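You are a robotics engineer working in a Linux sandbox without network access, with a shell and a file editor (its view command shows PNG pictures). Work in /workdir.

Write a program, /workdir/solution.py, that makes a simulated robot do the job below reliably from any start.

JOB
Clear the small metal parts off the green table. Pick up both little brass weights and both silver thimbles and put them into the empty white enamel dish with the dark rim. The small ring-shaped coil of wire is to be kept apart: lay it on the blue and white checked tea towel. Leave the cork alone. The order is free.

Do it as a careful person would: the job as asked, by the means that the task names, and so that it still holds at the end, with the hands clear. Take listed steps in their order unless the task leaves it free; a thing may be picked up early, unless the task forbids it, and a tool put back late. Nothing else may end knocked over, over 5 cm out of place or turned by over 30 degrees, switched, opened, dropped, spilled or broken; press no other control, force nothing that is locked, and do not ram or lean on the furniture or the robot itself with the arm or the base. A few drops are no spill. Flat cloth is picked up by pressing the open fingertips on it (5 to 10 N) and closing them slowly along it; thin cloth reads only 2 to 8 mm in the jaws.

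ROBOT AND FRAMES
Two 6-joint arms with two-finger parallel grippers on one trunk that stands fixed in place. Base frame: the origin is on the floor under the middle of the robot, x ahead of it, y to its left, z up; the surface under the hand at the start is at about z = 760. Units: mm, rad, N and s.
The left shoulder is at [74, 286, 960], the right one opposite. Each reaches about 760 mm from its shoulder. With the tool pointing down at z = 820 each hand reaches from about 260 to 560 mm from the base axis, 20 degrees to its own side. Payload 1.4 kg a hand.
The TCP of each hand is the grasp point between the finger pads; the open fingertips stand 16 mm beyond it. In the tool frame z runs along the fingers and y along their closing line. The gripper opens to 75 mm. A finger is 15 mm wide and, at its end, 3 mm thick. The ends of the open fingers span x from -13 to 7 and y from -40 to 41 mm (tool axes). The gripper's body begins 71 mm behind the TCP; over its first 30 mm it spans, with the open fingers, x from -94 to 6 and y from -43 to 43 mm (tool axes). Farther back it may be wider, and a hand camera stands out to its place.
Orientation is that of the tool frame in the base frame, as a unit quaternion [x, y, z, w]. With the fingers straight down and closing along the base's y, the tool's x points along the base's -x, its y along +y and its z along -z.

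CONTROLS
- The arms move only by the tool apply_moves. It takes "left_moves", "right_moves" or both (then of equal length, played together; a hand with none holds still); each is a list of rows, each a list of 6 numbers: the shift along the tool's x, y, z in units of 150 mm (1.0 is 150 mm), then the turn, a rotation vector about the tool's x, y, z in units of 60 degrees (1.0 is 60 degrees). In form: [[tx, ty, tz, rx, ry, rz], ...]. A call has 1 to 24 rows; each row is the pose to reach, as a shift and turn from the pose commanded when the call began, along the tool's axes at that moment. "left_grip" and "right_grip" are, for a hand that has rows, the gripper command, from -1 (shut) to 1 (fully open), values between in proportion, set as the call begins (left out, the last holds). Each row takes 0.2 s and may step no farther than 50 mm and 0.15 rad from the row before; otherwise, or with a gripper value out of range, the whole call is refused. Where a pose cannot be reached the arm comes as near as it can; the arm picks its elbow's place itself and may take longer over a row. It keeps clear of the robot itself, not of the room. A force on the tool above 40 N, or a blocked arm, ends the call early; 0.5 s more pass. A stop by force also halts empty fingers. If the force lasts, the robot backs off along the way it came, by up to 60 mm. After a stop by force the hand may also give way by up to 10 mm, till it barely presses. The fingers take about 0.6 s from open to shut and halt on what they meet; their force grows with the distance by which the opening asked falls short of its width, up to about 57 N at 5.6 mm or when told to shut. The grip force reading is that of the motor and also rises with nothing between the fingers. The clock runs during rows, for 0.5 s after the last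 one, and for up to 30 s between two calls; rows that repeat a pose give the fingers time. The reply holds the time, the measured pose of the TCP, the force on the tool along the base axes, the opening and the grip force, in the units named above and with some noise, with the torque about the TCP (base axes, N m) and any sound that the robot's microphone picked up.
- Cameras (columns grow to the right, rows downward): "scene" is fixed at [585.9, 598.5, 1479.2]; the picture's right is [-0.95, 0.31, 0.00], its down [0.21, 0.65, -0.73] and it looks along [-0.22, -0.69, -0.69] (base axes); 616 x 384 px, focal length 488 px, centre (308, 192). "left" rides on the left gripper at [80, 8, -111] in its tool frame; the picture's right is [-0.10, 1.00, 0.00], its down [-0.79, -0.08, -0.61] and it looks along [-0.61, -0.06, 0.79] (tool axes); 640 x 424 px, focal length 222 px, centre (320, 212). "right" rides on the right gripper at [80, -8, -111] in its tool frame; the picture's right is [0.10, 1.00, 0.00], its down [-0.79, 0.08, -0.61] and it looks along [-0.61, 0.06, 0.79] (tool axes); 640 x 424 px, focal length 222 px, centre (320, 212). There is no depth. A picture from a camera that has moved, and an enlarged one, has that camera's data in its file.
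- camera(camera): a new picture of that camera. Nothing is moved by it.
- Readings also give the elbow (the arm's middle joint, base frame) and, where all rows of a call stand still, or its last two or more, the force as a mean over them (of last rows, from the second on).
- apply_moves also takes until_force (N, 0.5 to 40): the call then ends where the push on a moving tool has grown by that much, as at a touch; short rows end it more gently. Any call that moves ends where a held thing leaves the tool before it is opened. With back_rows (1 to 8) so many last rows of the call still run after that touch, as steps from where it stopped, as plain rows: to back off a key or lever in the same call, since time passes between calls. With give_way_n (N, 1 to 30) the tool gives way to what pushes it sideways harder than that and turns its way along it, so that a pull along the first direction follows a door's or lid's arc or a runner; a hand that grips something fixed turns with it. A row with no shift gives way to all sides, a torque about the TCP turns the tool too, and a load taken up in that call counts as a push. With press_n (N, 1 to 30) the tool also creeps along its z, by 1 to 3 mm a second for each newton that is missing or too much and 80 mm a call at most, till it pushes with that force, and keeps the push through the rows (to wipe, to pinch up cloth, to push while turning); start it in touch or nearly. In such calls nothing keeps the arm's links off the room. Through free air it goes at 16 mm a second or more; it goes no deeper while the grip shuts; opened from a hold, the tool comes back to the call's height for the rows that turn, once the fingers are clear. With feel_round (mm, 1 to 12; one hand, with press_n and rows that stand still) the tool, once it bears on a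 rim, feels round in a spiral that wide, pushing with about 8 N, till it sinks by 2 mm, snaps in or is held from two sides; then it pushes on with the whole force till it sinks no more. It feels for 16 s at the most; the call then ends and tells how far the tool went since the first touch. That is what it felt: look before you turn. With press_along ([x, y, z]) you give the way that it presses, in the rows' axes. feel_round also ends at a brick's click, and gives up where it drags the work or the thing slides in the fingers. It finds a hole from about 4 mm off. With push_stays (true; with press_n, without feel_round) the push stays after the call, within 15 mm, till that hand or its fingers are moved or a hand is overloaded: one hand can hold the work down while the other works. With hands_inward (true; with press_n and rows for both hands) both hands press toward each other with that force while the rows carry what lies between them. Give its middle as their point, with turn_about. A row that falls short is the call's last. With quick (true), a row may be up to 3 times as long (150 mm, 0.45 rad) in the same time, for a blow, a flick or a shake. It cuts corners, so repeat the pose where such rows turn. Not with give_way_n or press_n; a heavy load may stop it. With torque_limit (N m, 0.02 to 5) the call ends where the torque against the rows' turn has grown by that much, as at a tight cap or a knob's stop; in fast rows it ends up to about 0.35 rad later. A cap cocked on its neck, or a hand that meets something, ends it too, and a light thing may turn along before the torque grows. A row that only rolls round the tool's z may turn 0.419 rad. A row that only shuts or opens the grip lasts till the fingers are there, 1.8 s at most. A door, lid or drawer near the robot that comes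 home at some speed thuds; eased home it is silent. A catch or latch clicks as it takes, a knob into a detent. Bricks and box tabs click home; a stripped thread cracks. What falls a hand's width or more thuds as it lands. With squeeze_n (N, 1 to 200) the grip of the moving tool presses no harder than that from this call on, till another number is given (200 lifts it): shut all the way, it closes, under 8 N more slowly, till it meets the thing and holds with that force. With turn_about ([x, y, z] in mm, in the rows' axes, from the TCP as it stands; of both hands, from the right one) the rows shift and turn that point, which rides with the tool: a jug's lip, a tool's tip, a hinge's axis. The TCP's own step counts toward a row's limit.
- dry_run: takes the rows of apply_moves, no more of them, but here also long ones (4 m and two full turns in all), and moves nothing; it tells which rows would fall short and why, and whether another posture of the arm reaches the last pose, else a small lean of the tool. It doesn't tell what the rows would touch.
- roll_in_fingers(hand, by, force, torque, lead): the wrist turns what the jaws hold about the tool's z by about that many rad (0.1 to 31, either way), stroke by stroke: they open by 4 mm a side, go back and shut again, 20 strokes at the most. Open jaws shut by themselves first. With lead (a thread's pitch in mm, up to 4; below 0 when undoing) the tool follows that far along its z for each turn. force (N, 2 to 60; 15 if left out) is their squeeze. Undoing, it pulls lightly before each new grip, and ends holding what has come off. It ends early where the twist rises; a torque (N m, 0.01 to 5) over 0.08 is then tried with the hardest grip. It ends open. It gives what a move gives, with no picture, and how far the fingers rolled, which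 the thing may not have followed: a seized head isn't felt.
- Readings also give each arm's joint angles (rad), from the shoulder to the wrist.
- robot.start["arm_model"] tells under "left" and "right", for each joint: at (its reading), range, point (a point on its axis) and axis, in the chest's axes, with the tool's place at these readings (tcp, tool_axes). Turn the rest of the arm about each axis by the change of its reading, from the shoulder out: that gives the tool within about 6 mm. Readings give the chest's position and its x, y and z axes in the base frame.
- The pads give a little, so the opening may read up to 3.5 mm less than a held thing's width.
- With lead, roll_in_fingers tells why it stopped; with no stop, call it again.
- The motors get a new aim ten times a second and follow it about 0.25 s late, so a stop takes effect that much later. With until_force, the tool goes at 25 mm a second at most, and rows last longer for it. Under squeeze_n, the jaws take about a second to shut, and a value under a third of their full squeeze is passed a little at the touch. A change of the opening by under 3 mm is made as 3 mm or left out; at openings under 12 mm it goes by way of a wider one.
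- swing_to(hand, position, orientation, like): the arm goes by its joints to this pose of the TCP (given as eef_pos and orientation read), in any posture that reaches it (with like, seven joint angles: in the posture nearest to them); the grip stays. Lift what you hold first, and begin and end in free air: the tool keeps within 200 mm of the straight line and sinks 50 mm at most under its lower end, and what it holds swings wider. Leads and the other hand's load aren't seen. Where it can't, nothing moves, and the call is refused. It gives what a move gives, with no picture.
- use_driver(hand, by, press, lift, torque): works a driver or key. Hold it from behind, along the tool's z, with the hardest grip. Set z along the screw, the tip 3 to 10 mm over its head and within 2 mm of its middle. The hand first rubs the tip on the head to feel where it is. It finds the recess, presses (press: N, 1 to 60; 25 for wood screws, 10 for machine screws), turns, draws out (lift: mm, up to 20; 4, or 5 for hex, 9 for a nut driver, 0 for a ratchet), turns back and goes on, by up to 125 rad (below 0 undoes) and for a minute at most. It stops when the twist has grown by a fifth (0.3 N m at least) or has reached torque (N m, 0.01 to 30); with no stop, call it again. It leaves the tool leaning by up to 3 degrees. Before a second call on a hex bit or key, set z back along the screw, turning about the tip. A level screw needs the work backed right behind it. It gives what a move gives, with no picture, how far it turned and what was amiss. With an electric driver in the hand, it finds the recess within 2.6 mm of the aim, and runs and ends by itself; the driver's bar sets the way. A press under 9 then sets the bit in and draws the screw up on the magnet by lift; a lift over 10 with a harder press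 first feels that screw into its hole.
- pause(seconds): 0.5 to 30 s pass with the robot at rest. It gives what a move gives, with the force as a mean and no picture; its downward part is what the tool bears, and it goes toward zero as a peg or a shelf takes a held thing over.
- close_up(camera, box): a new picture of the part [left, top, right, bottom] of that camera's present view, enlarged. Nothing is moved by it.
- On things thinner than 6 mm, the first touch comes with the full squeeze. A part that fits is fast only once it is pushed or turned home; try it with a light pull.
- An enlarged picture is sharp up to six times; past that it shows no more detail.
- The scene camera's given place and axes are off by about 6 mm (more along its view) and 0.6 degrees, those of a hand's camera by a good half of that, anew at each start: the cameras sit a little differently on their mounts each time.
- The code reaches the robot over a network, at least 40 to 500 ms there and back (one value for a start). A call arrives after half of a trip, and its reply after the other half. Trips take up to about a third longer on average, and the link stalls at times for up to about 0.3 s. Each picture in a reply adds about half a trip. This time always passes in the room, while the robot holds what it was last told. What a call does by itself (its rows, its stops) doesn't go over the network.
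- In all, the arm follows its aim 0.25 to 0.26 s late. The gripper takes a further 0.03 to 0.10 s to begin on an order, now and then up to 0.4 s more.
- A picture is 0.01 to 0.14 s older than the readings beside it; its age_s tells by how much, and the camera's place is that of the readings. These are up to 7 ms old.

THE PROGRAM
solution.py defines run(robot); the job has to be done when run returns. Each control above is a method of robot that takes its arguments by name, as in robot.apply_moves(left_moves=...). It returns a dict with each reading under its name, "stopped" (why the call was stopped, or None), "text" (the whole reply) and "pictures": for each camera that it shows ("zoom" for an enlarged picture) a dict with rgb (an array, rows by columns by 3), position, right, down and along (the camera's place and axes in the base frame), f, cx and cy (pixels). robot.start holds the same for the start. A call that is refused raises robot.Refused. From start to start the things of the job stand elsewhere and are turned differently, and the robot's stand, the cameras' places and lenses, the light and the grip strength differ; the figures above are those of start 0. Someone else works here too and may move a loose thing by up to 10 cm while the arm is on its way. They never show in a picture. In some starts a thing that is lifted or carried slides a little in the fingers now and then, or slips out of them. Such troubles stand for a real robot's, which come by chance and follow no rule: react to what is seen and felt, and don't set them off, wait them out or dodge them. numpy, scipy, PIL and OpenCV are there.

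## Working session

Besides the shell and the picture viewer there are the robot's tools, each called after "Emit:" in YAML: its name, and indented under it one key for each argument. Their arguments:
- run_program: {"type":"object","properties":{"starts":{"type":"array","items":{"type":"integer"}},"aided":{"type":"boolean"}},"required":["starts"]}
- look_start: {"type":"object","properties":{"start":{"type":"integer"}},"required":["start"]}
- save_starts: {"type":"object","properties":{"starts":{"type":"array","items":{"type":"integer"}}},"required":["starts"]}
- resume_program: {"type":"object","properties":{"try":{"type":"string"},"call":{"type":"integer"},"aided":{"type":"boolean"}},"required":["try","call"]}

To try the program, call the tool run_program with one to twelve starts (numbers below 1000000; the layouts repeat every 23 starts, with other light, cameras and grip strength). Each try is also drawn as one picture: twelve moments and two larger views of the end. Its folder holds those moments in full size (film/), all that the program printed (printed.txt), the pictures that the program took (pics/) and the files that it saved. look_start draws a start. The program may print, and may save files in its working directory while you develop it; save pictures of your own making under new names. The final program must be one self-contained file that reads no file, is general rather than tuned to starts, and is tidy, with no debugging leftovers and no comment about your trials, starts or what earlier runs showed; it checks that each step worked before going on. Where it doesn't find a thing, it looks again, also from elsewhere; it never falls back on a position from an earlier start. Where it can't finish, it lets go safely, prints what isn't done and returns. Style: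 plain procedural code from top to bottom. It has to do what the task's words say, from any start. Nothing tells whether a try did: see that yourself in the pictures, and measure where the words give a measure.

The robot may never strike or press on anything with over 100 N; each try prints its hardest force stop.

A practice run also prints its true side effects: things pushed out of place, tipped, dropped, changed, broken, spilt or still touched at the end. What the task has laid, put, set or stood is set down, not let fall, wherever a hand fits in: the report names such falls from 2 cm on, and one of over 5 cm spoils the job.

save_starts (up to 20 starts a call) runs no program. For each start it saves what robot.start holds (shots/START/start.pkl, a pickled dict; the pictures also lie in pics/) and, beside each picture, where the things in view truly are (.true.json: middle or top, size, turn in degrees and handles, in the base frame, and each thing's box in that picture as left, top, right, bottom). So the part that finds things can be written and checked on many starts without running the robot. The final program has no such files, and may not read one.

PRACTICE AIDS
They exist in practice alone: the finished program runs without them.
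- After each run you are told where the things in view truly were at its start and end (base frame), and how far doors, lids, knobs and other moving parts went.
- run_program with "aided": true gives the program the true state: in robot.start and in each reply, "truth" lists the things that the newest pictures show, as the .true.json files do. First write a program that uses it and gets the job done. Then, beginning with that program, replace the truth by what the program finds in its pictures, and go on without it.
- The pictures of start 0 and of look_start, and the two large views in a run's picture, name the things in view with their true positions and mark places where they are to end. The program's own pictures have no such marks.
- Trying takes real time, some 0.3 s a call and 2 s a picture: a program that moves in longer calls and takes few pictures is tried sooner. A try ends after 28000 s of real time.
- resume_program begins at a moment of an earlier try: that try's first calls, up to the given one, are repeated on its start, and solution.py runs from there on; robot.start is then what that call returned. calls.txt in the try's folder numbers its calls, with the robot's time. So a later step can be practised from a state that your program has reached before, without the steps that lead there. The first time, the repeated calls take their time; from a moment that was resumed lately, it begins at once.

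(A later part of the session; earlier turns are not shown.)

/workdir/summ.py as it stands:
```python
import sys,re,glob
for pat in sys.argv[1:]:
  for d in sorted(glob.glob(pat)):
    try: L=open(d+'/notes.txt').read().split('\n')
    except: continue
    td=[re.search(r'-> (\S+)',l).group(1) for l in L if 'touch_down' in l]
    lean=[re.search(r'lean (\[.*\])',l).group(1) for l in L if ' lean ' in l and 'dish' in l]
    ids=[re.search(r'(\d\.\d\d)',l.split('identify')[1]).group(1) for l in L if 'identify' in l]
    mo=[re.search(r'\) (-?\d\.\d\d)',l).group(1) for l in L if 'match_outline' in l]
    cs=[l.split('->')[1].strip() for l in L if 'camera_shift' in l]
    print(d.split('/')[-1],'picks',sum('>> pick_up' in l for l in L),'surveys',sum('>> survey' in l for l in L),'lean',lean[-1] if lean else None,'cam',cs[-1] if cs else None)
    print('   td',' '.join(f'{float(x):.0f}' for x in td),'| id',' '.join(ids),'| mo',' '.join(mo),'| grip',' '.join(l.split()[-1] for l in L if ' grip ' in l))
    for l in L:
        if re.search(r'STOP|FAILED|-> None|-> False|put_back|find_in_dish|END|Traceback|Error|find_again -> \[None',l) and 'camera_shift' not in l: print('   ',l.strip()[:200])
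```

```bash
cd /workdir && python summ.py 'runs/024*' | grep -v 'update_dish -> None' | cut -c1-220; grep -vE 'dry|plan_|update_dish|find_towel|dish .*lean|left_to_do' runs/024_start59/notes.txt | cut -c1-170 | sed -n 30,110p
```

```text
024_start22 picks 9 surveys 3 lean [-2.2 -3.4  0. ] cam (1,-2,1)
   td -1 0 3 0 3 -0 -2 2 -0 2 -1 1 1 1 1 | id 0.83 0.65 0.84 0.68 | mo 0.82 0.66 0.54 0.84 -0.20 0.58 0.61 0.58 0.58 0.59 0.72 | grip 13.5 0.0 13.5 16.5 18.6 0.0 18.9 16.5 52.8 0.0 52.5
    #50 find_in_dish -> []
    #166 find_in_dish -> [<large weight (642,-112) 0.86> <small weight (671,-131) 0.82 ax[-1.  -0.3  0. ]> <thimble (660,-92) 0.47>]
    #171 find_in_dish -> [<large weight (637,-117) 0.85> <small weight (663,-136) 0.81 ax[1.  0.3 0. ]> <thimble (654,-99) 0.41>]
    #251 find_again -> [None []]
    #251 pick_up -> None
    #268 find_in_dish -> [<large weight (646,-111) 0.88> <small weight (668,-129) 0.69 ax[1.  0.3 0. ]> <thimble (640,-140) 0.51> <thimble (658,-91) 0.46>]
    #374 find_in_dish -> [<large weight (647,-111) 0.87> <small weight (669,-129) 0.69 ax[1.  0.3 0. ]> <thimble (640,-140) 0.51> <thimble (659,-92) 0.49>]
    #376 END clock 433.0 cpu 83 max force (15, 229, 0.93)
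024_start47 picks 8 surveys 2 lean [0.5 0.9 0. ] cam (0,-2,-3)
   td 1 -0 3 -1 2 -0 -0 1 0 2 1 5 5 | id 0.94 0.67 0.90 0.59 | mo 0.66 0.82 0.52 0.83 0.78 0.65 0.66 0.63 0.70 | grip 18.7 0.0 18.7 16.4 13.3 0.0 13.5 16.4 52.5 0.0 52.8
    #27 find_again -> [None []]
    #176 find_in_dish -> [<small weight (564,-187) 0.91> <large weight (602,-182) 0.91> <thimble (589,-145) 0.64>]
    #181 find_in_dish -> [<small weight (564,-188) 0.89> <large weight (601,-183) 0.88> <thimble (584,-149) 0.41 ax[-0.6  0.8  0. ]>]
    #338 find_in_dish -> [<large weight (599,-179) 0.95> <small weight (564,-187) 0.91> <thimble (587,-142) 0.64> <thimble (558,-150) 0.58>]
    #338 END clock 428.9 cpu 64 max force (14, 243, 0.95)
024_start59 picks 9 surveys 2 lean [-0.7 -1.3  0. ] cam (9,-1,2)
   td -1 -1 -0 1 -1 -1 4 1 2 -0 3 -1 -1 -1 3 | id 0.79 0.91 0.63 | mo 0.80 0.70 0.81 0.63 0.62 0.77 0.95 0.57 0.45 0.73 0.73 0.71 | grip 18.9 0.0 18.9 18.9 13.6 13.4 0.0 13.4 16.3 16.3 0.0 52.9 52.9
    #69 STOP apply_moves stopped in row 3 (right hand): the held thing left the tool; the commanded pose is now the measured one ['stopped in row 3 (right hand): the held thing left the tool; the commande
    #77 find_in_dish -> []
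    #133 STOP apply_moves stopped in row 3 (right hand): the held thing left the tool; the commanded pose is now the measured one ['stopped in row 3 (right hand): the held thing left the tool; the command
    #172 find_in_dish -> [<small weight (613,-163) 0.89> <large weight (612,-198) 0.78 ax[1.  0.3 0. ]>]
    #177 find_in_dish -> [<small weight (615,-164) 0.90> <large weight (613,-199) 0.83 ax[1.  0.3 0. ]>]
    #294 find_in_dish -> [<small weight (603,-160) 0.85> <small weight (612,-204) 0.72 ax[1. 0. 0.]> <thimble (605,-183) 0.64 ax[-0. -1.  0.]> <thimble (578,-204) 0.60>]
    #298 find_in_dish -> [<small weight (603,-164) 0.88> <small weight (621,-218) 0.70 ax[-1.  -0.3  0. ]> <thimble (582,-207) 0.58> <small weight (599,-202) 0.52 ax[-0.8 -0.6  0. ]>]
    #298 find_again -> [None []]
    #303 find_in_dish -> [<small weight (603,-165) 0.82> <small weight (617,-214) 0.74 ax[-1.  -0.3  0. ]> <thimble (581,-207) 0.74>]
    #303 find_again -> [None [<small weight (726,-151) 0.60 ax[ 0.3 -1.   0. ]>]]
    #303 pick_up -> None
    #382 find_in_dish -> [<small weight (601,-160) 0.88> <small weight (615,-203) 0.75 ax[0. 1. 0.]> <thimble (579,-204) 0.61> <thimble (605,-183) 0.60 ax[-0. -1.  0.]>]
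    #383 END clock 479.7 cpu 85 max force (15, 97, 0.96)
024_start61 picks 8 surveys 2 lean [-0.1  0.9  0. ] cam (1,-1,5)
   td 1 1 1 2 0 3 -1 5 4 -1 3 0 3 3 3 4 | id 0.84 0.96 0.62 0.89 | mo 0.59 0.50 0.51 0.86 0.56 0.29 0.77 0.66 0.64 0.63 0.64 0.78 | grip 16.4 0.0 15.7 18.9 16.4 1.0 16.8 13.6 52.8 0.0 52.8
    #55 find_in_dish -> []
    #176 find_in_dish -> [<large weight (624,-159) 0.94> <thimble (635,-191) 0.72> <thimble (596,-215) 0.62 ax[ 0.8 -0.6  0. ]>]
    #181 find_in_dish -> [<small weight (621,-159) 0.79 ax[-0. -1.  0.]> <thimble (636,-190) 0.76> <thimble (596,-215) 0.60 ax[ 0.8 -0.6  0. ]> <small weight (642,-163) 0.52 ax[-1.  -0.3  0. ]>]
    #360 find_in_dish -> [<large weight (620,-163) 0.93> <small weight (589,-166) 0.91> <thimble (630,-195) 0.72> <thimble (594,-204) 0.58 ax[1.  0.3 0. ]>]
    #362 END clock 508.8 cpu 60 max force (15, 86, 0.93)
  #91 match_outline <large weight (469,-183) 0.81 ax[1. 0. 0.]> hand (468,-181,776)
 #91 straddle -> True
 #92 grip 18.9
#94 pick_up -> <large weight (470,-182) 0.75 ax[1. 0. 0.]>
#94 >> put_in_dish   <large weight (470,-182) 0.75 ax[1. 0. 0.]>
 #108 touch_down (603,-202,779) -> 1.38 off [2.3 0.2] 0,-1,17 0,-0,11 1,-1,7 2,0,-1 2,0,-1
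 #114 identify <large weight (613,-201) 0.79>
#114 >> pick_up   <small weight (359,-313) 0.89>
 #117 find_again -> [<small weight (361,-314) 0.86> [<thimble (308,-293) 0.75>]]
 #121 find_again -> [<small weight (361,-314) 0.89> []]
  #130 touch_down (359,-314,777) -> -0.97 off [ 0.1 -0.2] 1,0,14 1,-0,9 1,-0,4 0,-0,-2 0,-0,-2
  #131 match_outline <small weight (360,-314) 0.63> hand (359,-315,775)
 #131 straddle -> True
 #132 grip 13.6
 #133 STOP apply_moves stopped in row 3 (right hand): the held thing left the tool; the commanded pose is now the measured one ['stopped in row 3 (right hand): the held t
 #141 find_again -> [<small weight (356,-314) 0.87> [<thimble (308,-293) 0.72>]]
 #146 find_again -> [<small weight (356,-313) 0.92> []]
  #154 touch_down (354,-313,777) -> -0.99 off [ 0.8 -0.1] -1,-0,17 0,-0,12 -1,-0,7 1,0,-2 1,-0,-2
  #155 match_outline <small weight (356,-313) 0.62> hand (355,-313,775)
 #155 straddle -> True
 #156 grip 13.4
#158 pick_up -> <small weight (356,-313) 0.92>
#158 >> put_in_dish   <small weight (356,-313) 0.92>
 #163 grip 0.0
#168 >> pick_up   <small weight (598,-168) 0.92>
  #172 find_in_dish -> [<small weight (613,-163) 0.89> <large weight (612,-198) 0.78 ax[1.  0.3 0. ]>]
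 #172 find_again -> [<small weight (613,-163) 0.89> []]
  #177 find_in_dish -> [<small weight (615,-164) 0.90> <large weight (613,-199) 0.83 ax[1.  0.3 0. ]>]
 #177 find_again -> [<small weight (615,-164) 0.90> []]
  #186 touch_down (611,-164,780) -> 4.50 off [2.7 1.5] -0,1,13 -0,1,7 -0,1,3 3,2,1 3,1,2
  #187 match_outline <small weight (600,-163) 0.77> hand (614,-162,782)
  #195 touch_down (601,-163,780) -> 0.79 off [6.9 0.4] 1,-1,20 3,0,19 4,0,18 7,1,-2 7,0,-2
  #196 match_outline <small weight (612,-162) 0.95> hand (608,-163,778)
 #196 straddle -> True
 #197 grip 13.4
#199 pick_up -> <small weight (615,-164) 0.90>
#199 >> put_in_dish   <small weight (615,-164) 0.90>
 #214 touch_down (597,-163,779) -> 1.93 off [4.8 1.5] -0,1,14 1,1,10 0,0,6 4,2,-1 5,2,-0
 #220 identify <small weight (606,-160) 0.91>
#220 >> pick_up   <thimble (271,-162) 0.80>
 #223 find_again -> [<thimble (271,-162) 0.80> []]
 #227 find_again -> [<thimble (271,-163) 0.78> []]
  #236 touch_down (269,-164,777) -> -0.27 off [-0.4  1.2] -1,0,14 -1,1,9 -1,1,4 -0,1,-1 -0,1,-1
  #237 match_outline <thimble (270,-164) 0.57> hand (269,-163,776)
 #237 straddle -> True
 #238 grip 16.3
#240 pick_up -> <thimble (271,-163) 0.78>
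#240 >> put_in_dish   <thimble (271,-163) 0.78>
 #254 touch_down (577,-206,780) -> 2.66 off [3.2 0.2] 1,0,17 0,-0,11 1,0,7 3,1,1 3,0,1
 #260 identify <thimble (580,-205) 0.63>
#260 >> pick_up   <thimble (307,-290) 0.80>
 #263 find_again -> [<thimble (306,-292) 0.72> []]
 #267 find_again -> [<thimble (306,-293) 0.67> []]
  #275 touch_down (304,-293,777) -> -0.90 off [ 0.7 -0.5] 0,-0,17 1,-0,13 0,-0,8 1,-0,-2 1,-0,-2
  #276 match_outline <thimble (304,-293) 0.45> hand (305,-293,775)
 #276 straddle -> True
 #277 grip 16.3
#279 pick_up -> <thimble (306,-293) 0.67>
#279 >> put_in_dish   <thimble (306,-293) 0.67>
 #284 grip 0.0
#289 >> pick_up   <thimble (554,-178) 0.67>
  #294 find_in_dish -> [<small weight (603,-160) 0.85> <small weight (612,-204) 0.72 ax[1. 0. 0.]> <thimble (605,-183) 0.64 ax[-0. -1.  0.]> <thimble (578,-204) 0.60>]
 #294 find_again -> [<thimble (605,-183) 0.64 ax[-0. -1.  0.]> []]
  #298 find_in_dish -> [<small weight (603,-164) 0.88> <small weight (621,-218) 0.70 ax[-1.  -0.3  0. ]> <thimble (582,-207) 0.58> <small weight (599,-202) 0.52 ax[-0.8 -
 #298 find_again -> [None []]
  #303 find_in_dish -> [<small weight (603,-165) 0.82> <small weight (617,-214) 0.74 ax[-1.  -0.3  0. ]> <thimble (581,-207) 0.74>]
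 #303 find_again -> [None [<small weight (726,-151) 0.60 ax[ 0.3 -1.   0. ]>]]
#303 pick_up -> None
#303 >> pick_up   <coil (401,-213) 0.75>
 #307 find_again -> [<coil (464,-283) 0.75> []]
 #311 find_again -> [<coil (470,-286) 0.82> []]
  #320 touch_down (469,-286,777) -> -0.81 off [ 0.6 -0.5] 1,-0,16 0,-0,12 0,-0,7 1,-0,-1 1,-1,-1
  #321 match_outline <coil (471,-286) 0.73> hand (470,-287,775)
 #321 straddle -> True
 #322 grip 52.9
 #333 find_again -> [<coil (464,-291) 0.79> []]
 #337 find_again -> [<coil (464,-292) 0.82> []]
  #346 touch_down (463,-292,777) -> -0.54 off [1.4 0.3] 0,0,16 1,1,12 1,0,7 1,0,-1 1,0,-1
  #347 match_outline <coil (465,-290) 0.73> hand (464,-292,776)
 #347 straddle -> True
 #348 grip 52.9
```

```bash
cd /workdir && python - <<'E'
import re,glob,numpy as np
for d in sorted(glob.glob('runs/01[78]*')+glob.glob('runs/02[034]*')):
    L=open(d+'/notes.txt').read().split('\n'); laid=None; out=[]; inlay=False
    for l in L:
        if '>> ' in l: inlay='lay_on_towel' in l
        if inlay and 'match_outline' in l: laid=np.array(eval(re.search(r'coil (\(.*?\))',l).group(1)))
        if 'survey ->' in l and laid is not None:
            out.append([(int(np.linalg.norm(np.array(eval(a))-laid)),b) for a,b in re.findall(r'<coil (\(.*?\)) (\S+?)>',l)])
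    print(d[5:],out, end=' | ')
E
awk 'length>120{print FILENAME": "FNR": "length}' main.py
```

```text
017_start12 [[(19, '0.71')]] | 017_start20 [[(18, '0.71')]] | 017_start22 [[(20, '0.67')]] | 017_start3 [[(15, '0.71')]] | 017_start39 [[(17, '0.71'), (43, '0.71')]] | 017_start46 [[(13, '0.72')]] | 018_start47 [[(9, '0.70')]] | 018_start48 [[(16, '0.71')]] | 018_start50 [[(17, '0.67')]] | 018_start52 [[(18, '0.74')]] | 018_start53 [[(20, '0.75')]] | 018_start54 [] | 018_start55 [[(23, '0.69')]] | 018_start56 [[(10, '0.72')]] | 018_start57 [[(10, '0.75')]] | 020_start22 [[(12, '0.68')], [(11, '0.69')]] | 020_start54 [[(20, '0.75')]] | 023_start59 [[(3, '0.73')]] | 023_start60 [[(15, '0.77')]] | 023_start61 [[(15, '0.71')]] | 023_start63 [[(30, '0.69')]] | 023_start64 [[(26, '0.75')]] | 023_start65 [[(15, '0.71')]] | 023_start67 [[(16, '0.75')], [(16, '0.76')]] | 023_start73 [[(18, '0.72')]] | 023_start77 [[(18, '0.75')]] | 024_start22 [[(11, '0.68')]] | 024_start47 [[(18, '0.69')]] | 024_start59 [[(6, '0.72')]] | 024_start61 [[(13, '0.70')]] | main.py: 285: 130
main.py: 350: 124
main.py: 683: 123
main.py: 823: 126
```

```bash
cd /workdir && wc -l main.py solution.py && sed -n 1,330p main.py
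```

```text
  941 main.py
 1016 solution.py
 1957 total
"""Put two brass weights and two thimbles into the enamel dish, and lay the wire coil on the tea towel.

The right hand does the work and the left arm is parked aside. The arm's readings are only roughly
true, so every pick and every set-down is aimed by the hand's own camera from close by, and heights
are found by touch. Lengths are in mm and angles in degrees.
"""
import cv2
import numpy as np
from scipy.optimize import least_squares
from scipy.spatial.transform import Rotation

TABLE_Z = 760.0
UP = np.array([0.0, 0.0, 1.0])
ROUND = np.array([(np.cos(a), np.sin(a)) for a in np.linspace(0, 2 * np.pi, 20, endpoint=False)])

# Round things as pieces, each with the (radius, height) of its lower and its upper end.
SHAPES = {
    "thimble": [((9.0, 0.0), (7.0, 19.5))],
    "small weight": [((7.2, 0.0), (7.2, 12.5)), ((2.8, 16.5), (2.8, 19.0))],
    "large weight": [((10.0, 0.0), (10.0, 17.0)), ((3.7, 22.5), (3.7, 25.5))],
    "cork": [((10.5, 0.0), (12.0, 34.0))],
    "coil": [((26.0, 4.0), (26.0, 6.0)), ((21.5, 5.0), (21.5, 7.0))],
}
DISH_PARTS = ("thimble", "small weight", "large weight")
PARTS_WANTED = 4
ROUNDS = 6
RIM_RADIUS, RIM_HEIGHT, DISH_FLOOR = 71.0, 41.0, 4.0
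# Places in the dish, best first, as (away from the shoulder, to the left) from its middle.
SLOTS = [(12, -19), (12, 19), (-16, -19), (-16, 19), (-2, 0), (30, 0), (-2, -36), (-2, 36), (-28, 0)]

# The right arm: its upright shoulder axis, and the outward tilt of the tool that a distance from it takes.
SHOULDER = np.array([60.0, -300.0])
REACH, REACH_TILT = (400, 500, 550, 600, 650, 720), (-10, 13, 24, 34, 44, 63)
WRIST_LENGTH = 240
# The hand in tool axes: finger cross sections as (z, x of the sloping edge, thickness), and the camera's lower side.
FINGER = [(16, -7, 3), (1, -18, 4), (-14, -33, 6), (-29, -52, 11), (-44, -94, 18), (-66, -94, 29)]
FINGER_FRONT = 7
CAMERA_BOX = [(x, y, z) for x, z in ((63, -124), (97, -98), (111, -116)) for y in (-21, 0, 21)]
FULL_OPENING = 75.0
SQUEEZE = 20
LOW_CARRY, HIGH_CARRY = 32, 58
STAY = [0.0] * 6

# Poses as (position, yaw, tilt): parking places for the left hand, and lookouts for the right one.
PARKING = [((200, 480, 1000), 52, 0), ((280, 420, 1000), 23, 0)]
LOOKOUTS = [((495, -180, 970), 12, 18), ((300, -50, 990), 15, 4), ((290, -270, 1000), 0, 0)]
MORE_LOOKOUTS = [((450, -400, 960), -10, 8), ((580, -290, 950), 0, 33), ((520, -60, 950), 25, 33),
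                 ((370, 60, 960), 45, 24), ((250, -90, 940), -25, 0), ((260, -440, 960), -20, 0)]


# ---------------------------------------------------------------- geometry

def tool_turn(yaw, tilt):
    """Fingers down, leaning by tilt toward the heading yaw, and closing along a level line."""
    return Rotation.from_euler("ZY", (yaw, 180 - tilt), degrees=True)


def bearing(place):
    return np.degrees(np.arctan2(place[1] - SHOULDER[1], place[0] - SHOULDER[0]))


def heading(place):
    return Rotation.from_euler("z", bearing(place), degrees=True)


def distance(a, b):
    return np.hypot(a[0] - b[0], a[1] - b[1])


def grasp_position(foot, turn):
    """The TCP that has a thing standing at foot between the pads, and the fingertips on its ground."""
    position = foot - turn.apply((0, 0, 8))
    position[2] = foot[2] - turn.apply((FINGER_FRONT, 0, FINGER[0][0]))[2]
    return position


def raised(position, turn, z):
    """The position lifted to z. High up it is also drawn back along the fingers, to keep the elbow bent."""
    fingers = turn.apply(UP)
    return np.r_[position[:2] + max(0, z - max(position[2], TABLE_Z + 75)) * fingers[:2] / fingers[2], z]


def finger_sections(opening, side):
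    return np.array([[(x, side * (opening / 2 + y), z) for x in (edge, FINGER_FRONT) for y in (0, thickness)]
                     for z, edge, thickness in FINGER], float)


def camera_axes(pic):
    return np.array([pic["right"], pic["down"], pic["along"]], float)


def project(pic, points):
    seen = (np.asarray(points, float) - pic["position"]) @ camera_axes(pic).T
    return seen[..., :2] / np.maximum(seen[..., 2:], 1.0) * pic["f"] + (pic["cx"], pic["cy"])


def rays_through(pic, pixels):
    pixels = np.atleast_2d(pixels)
    rays = np.c_[(pixels - (pic["cx"], pic["cy"])) / pic["f"], np.ones(len(pixels))] @ camera_axes(pic)
    return rays / np.linalg.norm(rays, axis=1, keepdims=True)


# ---------------------------------------------------------------- pictures

def blur(image, sigma):
    return cv2.GaussianBlur(image.astype(np.float32), (0, 0), sigma)


def widen(image, radius):
    size = 2 * int(radius) + 1
    return cv2.dilate(image, cv2.getStructuringElement(cv2.MORPH_ELLIPSE, (size, size)))


def hand_mask(pic):
    """The pixels that the gripper, and what it holds, hide."""
    position, turn, opening, holding = pic["hand"]
    pieces = [[(x, y, z) for x in (-94, FINGER_FRONT) for y in (-70, 70) for z in (-56, -125)]]
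    if holding:
        pieces.append([(*(opening / 2 + 5) * spoke, z) for spoke in ROUND for z in (-5, 26)])
    for side in (-1, 1):
        sections = finger_sections(opening, side)
        pieces += [np.vstack(pair) for pair in zip(sections, sections[1:])]
    mask = np.zeros(pic["rgb"].shape[:2], np.uint8)
    for piece in pieces:
        cv2.fillConvexPoly(mask, cv2.convexHull(project(pic, position + turn.apply(piece)).astype(np.int32)), 1)
    return widen(mask, pic["f"] / 100)


def camera_shift(pic):
    """How far the camera sits from its given place, in tool axes, judged by the open fingertips; or None."""
    position, turn, opening, _ = pic["hand"]
    light = np.log(pic["rgb"][..., 1].astype(np.float32) + 10)
    light = np.minimum(light, np.median(light))
    weight, moment = np.zeros((3, 3)), np.zeros(3)
    for side in (-1, 1):
        corners = position + turn.apply(finger_sections(opening, side)[:3].reshape(-1, 3))
        tip, tip_in_stamp = corners[2:4].mean(0), np.array([45, 20])
        outline = project(pic, corners) - project(pic, tip) + tip_in_stamp - 0.5
        stamp = cv2.fillConvexPoly(np.ones((90, 90), np.float32), cv2.convexHull(np.rint(outline).astype(np.int32)), 0)
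        left, top = np.maximum(project(pic, tip) - tip_in_stamp - 50, 0).astype(int)
        scores = cv2.matchTemplate(light[top:top + 190, left:left + 190], stamp, cv2.TM_CCOEFF_NORMED)
        _, score, _, best = cv2.minMaxLoc(scores)
        if score < 0.8:
            return None
        ray = rays_through(pic, tip_in_stamp + (left, top) + best)[0]
        across = np.eye(3) - np.outer(ray, ray)
        weight += across
        moment += across @ tip
    shift = turn.inv().apply(np.linalg.solve(weight, moment) - pic["position"])
    return shift if np.linalg.norm(shift) < 20 else None


def top_view(pic, centre, half, level, scale):
    """The picture redrawn on a level square of the room: rows along x, columns along y, scale cells a mm."""
    corner = np.asarray(centre[:2], float) - half
    steps = np.arange(int(2 * half * scale) + 1) / scale
    x, y = np.meshgrid(corner[0] + steps, corner[1] + steps, indexing="ij")
    where = project(pic, np.dstack([x, y, np.full_like(x, level)])).astype(np.float32) - 0.5
    pixels_per_cell = pic["f"] / np.linalg.norm(np.r_[centre[:2], level] - pic["position"]) / scale
    rgb = blur(pic["rgb"], max(0.5, 0.4 * pixels_per_cell))
    return {"rgb": cv2.remap(rgb, where, None, cv2.INTER_LINEAR, borderMode=cv2.BORDER_REPLICATE),
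            "seen": cv2.remap(1 - hand_mask(pic), where, None, cv2.INTER_NEAREST) > 0,
            "corner": corner, "scale": scale, "level": level, "eye": pic["position"]}


def to_view(view, points):
    rays = np.asarray(points, float) - view["eye"]
    flat = view["eye"][:2] + rays[..., :2] * (view["level"] - view["eye"][2]) / rays[..., 2:]
    return (flat - view["corner"]) * view["scale"]


def from_view(view, cell, z):
    flat = view["corner"] + np.asarray(cell, float) / view["scale"]
    share = (z - view["eye"][2]) / (view["level"] - view["eye"][2])
    return np.r_[view["eye"][:2] + (flat - view["eye"][:2]) * share, z]


def steepness(view, values):
    """The change of the values per mm."""
    return np.linalg.norm(np.gradient(blur(values, 0.8 * view["scale"])), axis=0) * view["scale"]


def local_excess(view, values):
    """How far the values stand out from their median over the surrounding 50 mm."""
    coded = np.clip(values * 150 + 100, 0, 255).astype(np.uint8)
    neutral = np.indices(coded.shape).sum(0) % 2 * 255
    ground = cv2.medianBlur(np.where(view["seen"], coded, neutral).astype(np.uint8), int(25 * view["scale"]) * 2 + 1)
    return np.where(view["seen"], (coded - ground.astype(np.float32)) / 150, 0).astype(np.float32)


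def edge_field(view, channels):
    """For each cell the direction of its edge as a doubled angle, near unit length where the edge is clear."""
    scale = view["scale"]
    light = blur(np.log(view["rgb"][..., channels] + 20), 0.4 * scale)
    down, across = np.gradient(scale * light, axis=(0, 1))
    dd, aa, da = (blur((a * b).sum(2), 0.6 * scale) for a, b in ((down, down), (across, across), (down, across)))
    grain = 6 * np.percentile((dd + aa)[view["seen"]], 35) + 1e-4 if view["seen"].any() else 1
    return (np.dstack([dd - aa, 2 * da]) * (view["seen"] / (dd + aa + grain))[..., None]).astype(np.float32)


def part_view(pic, centre, half):
    """A top view with the cues that tell metal parts from their ground."""
    view = top_view(pic, centre, half, TABLE_Z + 10, float(np.clip(170 / half, 1.2, 2)))
    red, green, blue = np.log(blur(view["rgb"], 0.5 * view["scale"]) + 8).transpose(2, 0, 1)
    view["warm"] = local_excess(view, red - green)
    view["brass"] = np.clip((local_excess(view, green - blue) - 0.1) / 0.2, 0, 1)
    view["foreign"] = np.clip((view["warm"] - 0.05) / 0.1, 0, 1)
    view["plain"] = view["seen"] & (red - green < 0.15) & (steepness(view, green) < 0.04)
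    view["edges"] = edge_field(view, [0, 1, 2])
    view["blue edges"] = edge_field(view, [2, 2, 2])  # the towel's checks hardly show in these
    return view


# ---------------------------------------------------------------- finding things

def outlines(view, kind, foot, axis):
    """The closed lines that a thing shows in the view: each piece's silhouette, and the body's visible end."""
    (low, _), (high, length) = SHAPES[kind][0]
    middle = foot + UP * (length / 2 if axis[2] else (low + high) / 2)
    spokes = ROUND @ np.linalg.svd([axis])[2][1:]
    ends = [[to_view(view, middle + (height - length / 2) * axis + radius * spokes) for radius, height in piece]
            for piece in SHAPES[kind]]
    silhouettes = [cv2.convexHull(np.vstack(pair).astype(np.float32))[:, 0] for pair in ends]
    return silhouettes + [ends[0][int(axis @ (view["eye"] - middle) > 0)]]


def match_outline(view, kind, foot, axis, reach):
    """Slide a thing's outline over the view, up to reach from foot, and return its best place and score."""
    scale, lines = view["scale"], outlines(view, kind, foot, axis)
    low = np.floor(np.vstack(lines).min(0) - 6 * scale).astype(int)
    size = np.ceil(np.vstack(lines).max(0) + 6 * scale).astype(int) - low
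    stamp, body, halo = np.zeros((*size, 2), np.float32), np.zeros(size, np.float32), np.zeros(size, np.float32)
    polygons = [np.rint(line[:, ::-1] - low[::-1]).astype(np.int32) for line in lines]
    cv2.polylines(halo, polygons, True, 1, int(12 * scale))
    cv2.polylines(halo, polygons, True, 0, int(4 * scale))
    for line, corners in zip(lines, polygons):
        cv2.fillConvexPoly(body, corners, 1)
        angles = 2 * np.arctan2(*(np.roll(line, 1, axis=0) - line).T[::-1])
        for a, b, angle in zip(corners.tolist(), np.roll(corners, 1, axis=0).tolist(), angles.tolist()):
            cv2.line(stamp, a, b, (-np.cos(angle), -np.sin(angle)))
    pad = int(reach * scale)
    cut = np.float32([[1, 0, pad - low[1]], [0, 1, pad - low[0]]])

    def share(cue, template):
        patch = cv2.warpAffine(view[cue], cut, (size[::-1] + 2 * pad).tolist(), flags=cv2.INTER_NEAREST)
        return cv2.matchTemplate(patch, template, cv2.TM_CCORR) / np.atleast_3d(template).any(2).sum()

    scores = share("blue edges" if kind == "coil" else "edges", stamp)
    if kind != "coil":
        brass = share("brass", body)
        scores += -0.3 * brass if kind == "thimble" else 0.4 * (brass - 0.5)
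        scores -= 0.6 * share("foreign", halo * (1 - body))
    best = np.array(np.unravel_index(scores.argmax(), scores.shape))
    found = from_view(view, to_view(view, foot + 10 * UP) + best - pad, foot[2] + 10) - 10 * UP
    return {"kind": kind, "foot": found, "axis": axis, "score": float(scores.max())}


def identify(view, foot, reach, kinds):
    """The best match among these kinds, standing, upside down or lying."""
    fits = [match_outline(view, kind, foot, UP, reach) for kind in kinds]
    if all(fit["score"] < (0.7 if fit["kind"] == "thimble" else 0.87) for fit in fits):
        fits += [match_outline(view, kind, foot, np.r_[spoke, 0], reach) for kind in kinds for spoke in ROUND]
        fits.append(match_outline(view, "thimble", foot, -UP, reach))
    return max(fits, key=lambda fit: fit["score"] + 0.04 * max(fit["axis"][2], 0))


def on_circle(view, image, cell, radius):
    cells = np.clip(np.rint(cell + radius * view["scale"] * ROUND), 0, len(image) - 1).astype(int)
    return image[cells[:, 0], cells[:, 1]]


def find_things(pic, centre, half):
    """The coil, and the weights, thimbles and corks that show as warm spots on the plain table; best first."""
    view = part_view(pic, centre, half)
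    coil = match_outline(view, "coil", np.r_[centre[:2], TABLE_Z], UP, half)
    things = [coil] if coil["score"] > 0.6 else []
    warm = blur(view["warm"].clip(-0.05, 0.3), 2.5 * view["scale"])
    spots = np.argwhere((warm > 0.05) & (warm >= widen(warm, 10 * view["scale"])) & view["seen"])
    tried = []
    for cell in spots:
        foot = from_view(view, cell, TABLE_Z + 15) - 15 * UP
        if (distance(foot, SHOULDER) > REACH[-1] + 40 or any(distance(foot, other) < 6 for other in tried)
                or any(thing["kind"] == "coil" and distance(foot, thing["foot"]) < 32 for thing in things)
                or warm[tuple(cell)] < np.percentile(on_circle(view, warm, cell, 17), 65) + 0.05
                or on_circle(view, view["plain"], cell, 24).sum() < 0.5 * max(10, on_circle(view, view["seen"], cell, 24).sum())):
            continue
        tried.append(foot)
        things.append(identify(view, foot, 10, DISH_PARTS + ("cork",)))
    return distinct([thing for thing in things if thing["score"] > 0.45], 13)


def distinct(things, apart):
    """The things by falling score, without those that repeat a better one."""
    kept = []
    for thing in sorted(things, key=lambda thing: -thing["score"]):
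        if all(distance(thing["foot"], other["foot"]) > apart for other in kept):
            kept.append(thing)
    return kept


def dish_view(pic, dish):
    """A view of the dish that keeps only the edges inside its rim."""
    view = part_view(pic, dish, 80)
    rim = to_view(view, dish + RIM_HEIGHT * UP + (RIM_RADIUS - 4) * np.c_[ROUND, np.zeros(len(ROUND))])
    inside = cv2.fillConvexPoly(np.zeros_like(view["warm"]), np.rint(rim[:, ::-1]).astype(np.int32), 1)
    view["edges"] *= inside[..., None]
    view["foreign"] *= 0
    return view


def find_in_dish(pic, dish):
    """The parts that lie on the dish's floor."""
    view, parts = dish_view(pic, dish), []
    for _ in range(PARTS_WANTED + 2):
        rough = identify(view, dish + DISH_FLOOR * UP, 50, DISH_PARTS)
        part = identify(view, rough["foot"], 4, DISH_PARTS)
        if part["score"] < 0.4:
            break
        parts.append(part)
        for line in outlines(view, part["kind"], part["foot"], part["axis"]):
            corners = np.rint(line[:, ::-1]).astype(np.int32)
            for cue in ("edges", "brass"):
                cv2.fillConvexPoly(view[cue], corners, 0)
                cv2.polylines(view[cue], [corners], True, 0, int(4 * view["scale"]))
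    return distinct(parts, 13)


def fit_rim(pic, pixels):
    """Fit a nearly level circle of the dish's size and height to the pixels; return its centre, slopes and score."""
    eye, rays, rim_z = pic["position"], rays_through(pic, pixels), TABLE_Z + RIM_HEIGHT
```

```bash
cd /workdir && sed -n 330,660p main.py
```

```text
    eye, rays, rim_z = pic["position"], rays_through(pic, pixels), TABLE_Z + RIM_HEIGHT
    spans = np.linalg.norm(rays[:, None] - rays, axis=2)
    middle = rays[list(np.unravel_index(spans.argmax(), spans.shape))].sum(0)
    away = 2 * RIM_RADIUS / spans.max()
    circle = np.r_[eye + away * middle / np.linalg.norm(middle), 0, 0]
    if abs(circle[2] - rim_z) > 0.2 * away or distance(circle, SHOULDER) > REACH[-1] + 130:
        return circle[:3], circle[3:], 0

    def angles_and_gaps(circle):
        plane = np.c_[RIM_RADIUS * np.array([(1, 0), (0, 1), circle[3:]]), circle[:3] - eye]
        x, y, radius = np.linalg.solve(plane, rays.T)
        return np.arctan2(y, x), (np.hypot(x, y) - radius) * away

    def misfit(circle, tolerance):
        return np.r_[angles_and_gaps(circle)[1] / tolerance, (circle[2] - rim_z) / (3 + 0.04 * away), circle[3:] / 0.06]

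    for loss in ("soft_l1", "cauchy"):
        angles = angles_and_gaps(circle)[0] - np.arctan2(middle[1], middle[0])
        foreshortening = max((eye[2] - circle[2]) / away, 0.2)
        tolerance = 0.016 * np.hypot(np.cos(angles) / foreshortening, np.sin(angles))
        circle = least_squares(misfit, circle, loss=loss, x_scale=(10, 10, 10, 0.05, 0.05), max_nfev=30, args=[tolerance]).x
    errors = misfit(circle, tolerance)
    on_rim = np.abs(errors[:-3]) < 2.5
    covered = len(set(angles_and_gaps(circle)[0][on_rim] // (np.pi / 9))) / 18
    score = min(covered, on_rim.mean() + 0.1) - 0.15 * max(0, np.linalg.norm(errors[-3:]) - 2.5)
    return circle[:3], circle[3:], score


def find_dish(pic):
    """The dish as a white patch inside a dark rim, with its foot, its rim's slopes and a score; or None."""
    white = blur(pic["rgb"].min(2), 0.7)
    rim_darkness = (255 - widen(255 - pic["rgb"].max(2), 3)) / (widen(white, 3) + 1)
    hidden = widen(np.pad(hand_mask(pic)[1:-1, 1:-1], 1, constant_values=1), 2)
    fits = []
    for level in (80, 105, 130, 160, 190):
        for contour in cv2.findContours((white > level).astype(np.uint8), cv2.RETR_LIST, cv2.CHAIN_APPROX_NONE)[0]:
            hull = cv2.convexHull(contour)
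            if -cv2.contourArea(contour, oriented=True) < max(0.004 * pic["f"] ** 2, 0.65 * cv2.contourArea(hull)):
                continue
            pixels = np.array([(column, row) for column, row in contour[::len(contour) // 150 + 1, 0].tolist()
                               if not hidden[row, column] and cv2.pointPolygonTest(hull, (column, row), True) < 2])
            if len(pixels) >= 30 and np.median(rim_darkness[pixels[:, 1], pixels[:, 0]]) < 0.56:
                centre, slopes, score = fit_rim(pic, pixels + 0.5)
                fits.append({"foot": centre - RIM_HEIGHT * UP, "slopes": slopes, "score": score})
    return max((fit for fit in fits if fit["score"] > 0.6), key=lambda fit: fit["score"], default=None)


def distance_to(mask):
    return cv2.distanceTransform((~mask).astype(np.uint8), cv2.DIST_L2, 5)


def towel_room(view):
    """For each cell on the checked towel, how far off its edge or a thing on it shows; 0 for all other cells."""
    red, green, blue = np.log(view["rgb"] + 8).transpose(2, 0, 1)
    blue_by_white = (blue - green > 0.05) & (widen(green, 6) > np.log(85)) & view["seen"]
    checks = (blur(blue_by_white, 5) > 0.25).astype(np.uint8)
    beside_checks = (widen(checks, 14) > widen(checks, 6)) & view["seen"]
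    if checks.sum() < 2000 or not beside_checks.any():
        return np.zeros(checks.shape)
    white = np.percentile(green[beside_checks], 70)
    warmth = np.median((red - green)[beside_checks & (green >= white)])
    plain_white = (green > white - 0.7) & (red - green > warmth - 0.06) & (steepness(view, green) < 0.025)
    barred = view["seen"] & ~plain_white & (widen(checks, 4) == 0)
    return distance_to(blur(barred, 4) > 0.45) * (distance_to(checks > 0) < 60)


def roomiest_spot(view, room, preferred):
    """The spot with much room that is near the preferred place, and its room; that is 0 if there is none."""
    spots, room = np.argwhere(room > 50) + view["corner"], np.minimum(room[room > 50], 85)
    if not len(spots):
        return None, 0
    best = (room - 0.15 * distance(spots.T, preferred)).argmax()
    return np.r_[spots[best], TABLE_Z], room[best]


def find_towel(pic, centre):
    """A free spot on the towel that the picture shows well, and its room."""
    view = top_view(pic, centre, 350, TABLE_Z, 1.0)
    shown = distance_to(~np.pad(view["seen"][1:-1, 1:-1], 1))
    return roomiest_spot(view, np.minimum(towel_room(view), shown + 20), SHOULDER)


def check_towel(pic, spot):
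    """The best place within 20 mm of the spot as it shows from close by, and its room."""
    view = top_view(pic, spot, 150, TABLE_Z, 1.0)
    near = distance(np.indices(view["seen"].shape), to_view(view, spot)) < 20
    return roomiest_spot(view, towel_room(view) * near, spot)


# ---------------------------------------------------------------- the arm and its camera

def read_pose(arm):
    return np.array(arm["now"]["right_eef_pos"], float), Rotation.from_quat(arm["now"]["right_orientation"])


def lean_at(arm, place):
    """The turn from the hand's orientation as read to its true one, with the arm pointing at place."""
    return Rotation.from_rotvec(heading(place).apply(arm["lean"]), degrees=True)


def hand_turn(arm):
    position, turn = read_pose(arm)
    return lean_at(arm, position) * turn


def hand_position(arm):
    """The TCP as read, at the height that the wrist's lean gives it."""
    position, turn = read_pose(arm)
    return position + WRIST_LENGTH * (hand_turn(arm).apply(UP) - turn.apply(UP)) * UP


def tilt_to_reach(arm, place):
    return np.interp(distance(place, SHOULDER) + 0.25 * (place[2] - TABLE_Z), REACH, REACH_TILT) - arm["lean"][1]


def row_for(arm, shift, turn):
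    """A shift in base axes and a turn to the given true orientation, as one row in the tool's axes."""
    position, as_read = read_pose(arm)
    goal = as_read if turn is None else lean_at(arm, position + shift).inv() * turn
    return np.r_[as_read.inv().apply(shift) / 150, (as_read.inv() * goal).as_rotvec(degrees=True) / 60]


def play_rows(arm, rows, **options):
    """Move the right hand; returns whether the move ran to its end."""
    arm["now"] = arm["robot"].apply_moves(right_moves=rows, **options)
    return not arm["now"]["stopped"]


def shift_hand(arm, shift, turn=None, step=40):
    """Shift the hand along a straight line; returns whether the move ran to its end."""
    row = row_for(arm, shift, turn)
    count = int(np.clip(np.ceil(max(np.linalg.norm(shift) / step, np.linalg.norm(row[3:]) / 0.12)), 1, 24))
    return play_rows(arm, [(row * (k + 1) / count).tolist() for k in range(count)])


def move_to(arm, position, turn, step=40):
    """Move through free air, making up for the arm's lag; returns whether the hand got there."""
    for _ in range(3):
        if not shift_hand(arm, position - hand_position(arm), turn, step):
            return False
        if np.linalg.norm(position - hand_position(arm)) < 6:
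            break
    return np.linalg.norm(position - hand_position(arm)) < 20


def rise_to(arm, z):
    for _ in range(3):
        if hand_position(arm)[2] < z - 4:
            shift_hand(arm, raised(hand_position(arm), hand_turn(arm), z) - hand_position(arm), step=15)


def opening_now(arm):
    return arm["now"]["right_opening"]


def set_opening(arm, opening):
    """Open or shut the fingers where they are; returns the opening that they come to."""
    grip = float(np.clip(2 * opening / FULL_OPENING - 1, -1, 1))
    play_rows(arm, [STAY] * 4, right_grip=grip, squeeze_n=SQUEEZE)
    arm["held width"] = opening_now(arm) if opening == 0 and opening_now(arm) > 2 else 0
    return opening_now(arm)


def still_holding(arm):
    """Whether a thing is between the fingers. After a slip they close slowly, so they first have to come to rest."""
    while arm["held width"] and (arm["now"]["stopped"] or opening_now(arm) < arm["held width"] - 1.5):
        arm["held width"] = opening_now(arm) if opening_now(arm) > 2 else 0
        arm["now"] = arm["robot"].pause(seconds=1)
    return arm["held width"] > 0


def touch_down(arm, goal):
    """Steer down to goal in short steps, and press lightly on what the hand meets; returns its height over goal."""
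    start_z, behind = hand_position(arm)[2], 0
    for _ in range(16):
        before = hand_position(arm)
        height, miss = before[2] - goal[2], (goal - before)[:2]
        step = np.clip(height / 4, 5, 10)
        aside = 0.7 * miss.clip(-10, 10) * (np.linalg.norm(miss) > 1.5 and behind < 4)
        # At first the joints' friction has to be taken up, and a hand that stays behind is no sign of a touch.
        if height < 9 or behind > (9 if start_z - before[2] > 3 else 22) or not shift_hand(arm, np.r_[aside, -step]):
            break
        sunk = before[2] - hand_position(arm)[2]
        behind = behind + step - max(sunk, 0) if sunk < step / 3 else 0
    if not arm["now"]["stopped"]:
        rows = int(np.clip((hand_position(arm)[2] - goal[2]) / 3 + 9, 8, 24))
        play_rows(arm, [STAY] * rows, press_n=3, press_along=read_pose(arm)[1].inv().apply(-UP).tolist())
        shift_hand(arm, 3 * UP)
    return hand_position(arm)[2] - goal[2]


def can_reach(arm, position, turn):
    """Whether the arm can take this pose, a little lower, and at carrying height with some reach to spare."""
    shifts = (heading(position).apply((12, 0, HIGH_CARRY)), -10 * UP)
    rows = [row_for(arm, position + shift - hand_position(arm), turn).tolist() for shift in shifts]
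    return "would fall short" not in arm["robot"].dry_run(right_moves=rows)["text"]


def look(arm, pixel=None, zoom=1):
    """A picture from the hand's camera, whole or enlarged about a pixel, with the camera's place corrected."""
    if zoom == 1:
        pic = dict(arm["robot"].camera(camera="right")["pictures"]["right"])
    else:
        size = np.array(arm["lens"]["rgb"].shape[1::-1])
        corner = np.clip(pixel - size / zoom / 2, 0, size - size / zoom)
        box = np.r_[corner, corner + size / zoom].astype(int).tolist()
        pic = dict(arm["robot"].close_up(camera="right", box=box)["pictures"]["zoom"])
    position, turn = read_pose(arm)
    lean = lean_at(arm, position)
    pic["position"] = hand_position(arm) + lean.apply(pic["position"] - position + turn.apply(arm["camera shift"]))
    pic["right"], pic["down"], pic["along"] = lean.apply(camera_axes(pic))
    pic["hand"] = (hand_position(arm), hand_turn(arm), opening_now(arm), arm["held width"] > 0)
    return pic


def look_at(arm, place, zoom):
    start = arm["robot"].start
    in_tool = hand_turn(arm).inv().apply(place + 10 * UP - hand_position(arm))
    as_at_start = start["right_eef_pos"] + Rotation.from_quat(start["right_orientation"]).apply(in_tool)
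    return look(arm, project(arm["lens"], as_at_start), zoom)


def calibrate_camera(arm):
    if not arm["camera shift"].any():
        fingertips = hand_position(arm) + hand_turn(arm).apply((0, 0, 4)) - 10 * UP
        shift = camera_shift(look_at(arm, fingertips, 3))
        if shift is not None:
            arm["camera shift"] = shift


def sight_dish(arm):
    """A whole picture and the dish in it, or None. The first good sight of the level rim tells the hand's lean."""
    pic = look(arm)
    dish = find_dish(pic)
    if dish is None or dish["score"] < 0.82 or arm["lean"].any():
        return pic, dish
    slope_x, slope_y = np.degrees(dish["slopes"])
    arm["lean"] = heading(hand_position(arm)).inv().apply((-slope_y, slope_x, 0))
    pic = look(arm)
    return pic, find_dish(pic)


def park_left_arm(robot):
    for position, yaw, tilt in PARKING:
        try:
            robot.swing_to(hand="left", position=list(position), orientation=tool_turn(yaw, tilt).as_quat().tolist())
            return
        except robot.Refused:
            continue


# ---------------------------------------------------------------- choosing a pose

def obstacles(things, dish):
    """What the hand must keep clear of, as upright rings: (place, radius, half the wall's width, height)."""
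    rings = [] if dish is None else [(dish, RIM_RADIUS - 2, 7, RIM_HEIGHT)]
    for thing in things:
        pieces = SHAPES[thing["kind"]]
        radius, top = max(end[0] for end in pieces[0]), pieces[-1][1][1] + 2
        if thing["kind"] == "coil":
            rings.append((thing["foot"], radius - 2, 4, top))
        else:
            rings.append((thing["foot"], 0, radius if thing["axis"][2] else top / 2, top))
    return rings


def clearance(position, turn, opening, rings):
    """The least gap between the hand and the rings, or between its camera and the table."""
    faces = np.stack([finger_sections(opening, side) for side in (-1, 1)], axis=1)
    faces = np.linspace(faces[:, :, :2], faces[:, :, 2:], 4, axis=1)
    fingers = position + turn.apply(np.linspace(faces[:-1], faces[1:], 4).reshape(-1, 3))
    camera = position + turn.apply(CAMERA_BOX) - 10 * UP
    points = np.vstack([fingers, camera]).T
    gaps = [np.maximum(np.abs(distance(points, place) - radius) - width, points[2] - place[2] - height).min()
            for place, radius, width, height in rings]
    return min(gaps + [camera[:, 2].min() - TABLE_Z])


def turns_at(arm, foot, swerves, tilts):
    """Ways to hold the tool at foot, as (swerve from the arm's own heading, tilt, turn)."""
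    for swerve in swerves:
        least = np.degrees(np.arctan2(np.tan(np.radians(tilt_to_reach(arm, foot))), np.cos(np.radians(swerve))))
        for tilt in sorted({max(least, tilt) for tilt in tilts}):
            if tilt <= REACH_TILT[-1]:
                yield swerve, tilt, tool_turn(bearing(foot) + swerve, tilt)


def best_reachable(arm, options):
    """Of options (merit, foot, turn), the foot and turn of the best one that the arm can take; or None."""
    for _, foot, turn in sorted(options, key=lambda option: -option[0])[:20]:
        if can_reach(arm, grasp_position(foot, turn), turn):
            return foot, turn
    return None


def in_dish(job, thing):
    return job["dish"] is not None and distance(thing["foot"], job["dish"]) < RIM_RADIUS - 8


def placed_parts(job):
    return [dict(part, foot=job["dish"] + part["offset"]) for part in job["placed"]]


def open_width(job, thing):
    return FULL_OPENING if thing["kind"] == "coil" else 34 if in_dish(job, thing) else 44


def plan_pick(arm, job, thing, others):
    """The turn for a pick: fingers clear of the neighbours, and closing across a thing that lies on its side."""
    foot, opening, rings = thing["foot"], open_width(job, thing), obstacles(others + placed_parts(job), job["dish"])
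    liked = max(5, tilt_to_reach(arm, job["towel"]) - 8) if thing["kind"] == "coil" else 12
    options = []
    for swerve, tilt, turn in turns_at(arm, foot, range(-90, 91, 15), (0, 12, liked)):
        room = clearance(grasp_position(foot, turn), turn, opening, rings)
        lengthwise = abs(turn.apply((0, 1, 0)) @ thing["axis"])
        merit = min(3 * room, room, 16) - 0.05 * abs(swerve) - 0.15 * abs(tilt - liked) - 10 * lengthwise
        options.append((merit, foot, turn))
    plan = best_reachable(arm, options)
    return None if plan is None else plan[1]


def plan_dish_place(arm, job, others):
    """A free place on the dish's floor and the turn to set a part down there; or None."""
    dish, options = job["dish"], []
    inside = placed_parts(job)
    rings = obstacles(inside + others, dish)
    for rank, slot in enumerate(SLOTS):
        foot = dish + heading(dish).apply((*slot, DISH_FLOOR))
        free = min([distance(foot, part["foot"]) - 20 for part in inside], default=np.inf)
        for swerve, _, turn in turns_at(arm, foot, range(-40, 41, 20), (12,)):
            room = clearance(grasp_position(foot, turn), turn, opening_now(arm) + 12, rings)
```

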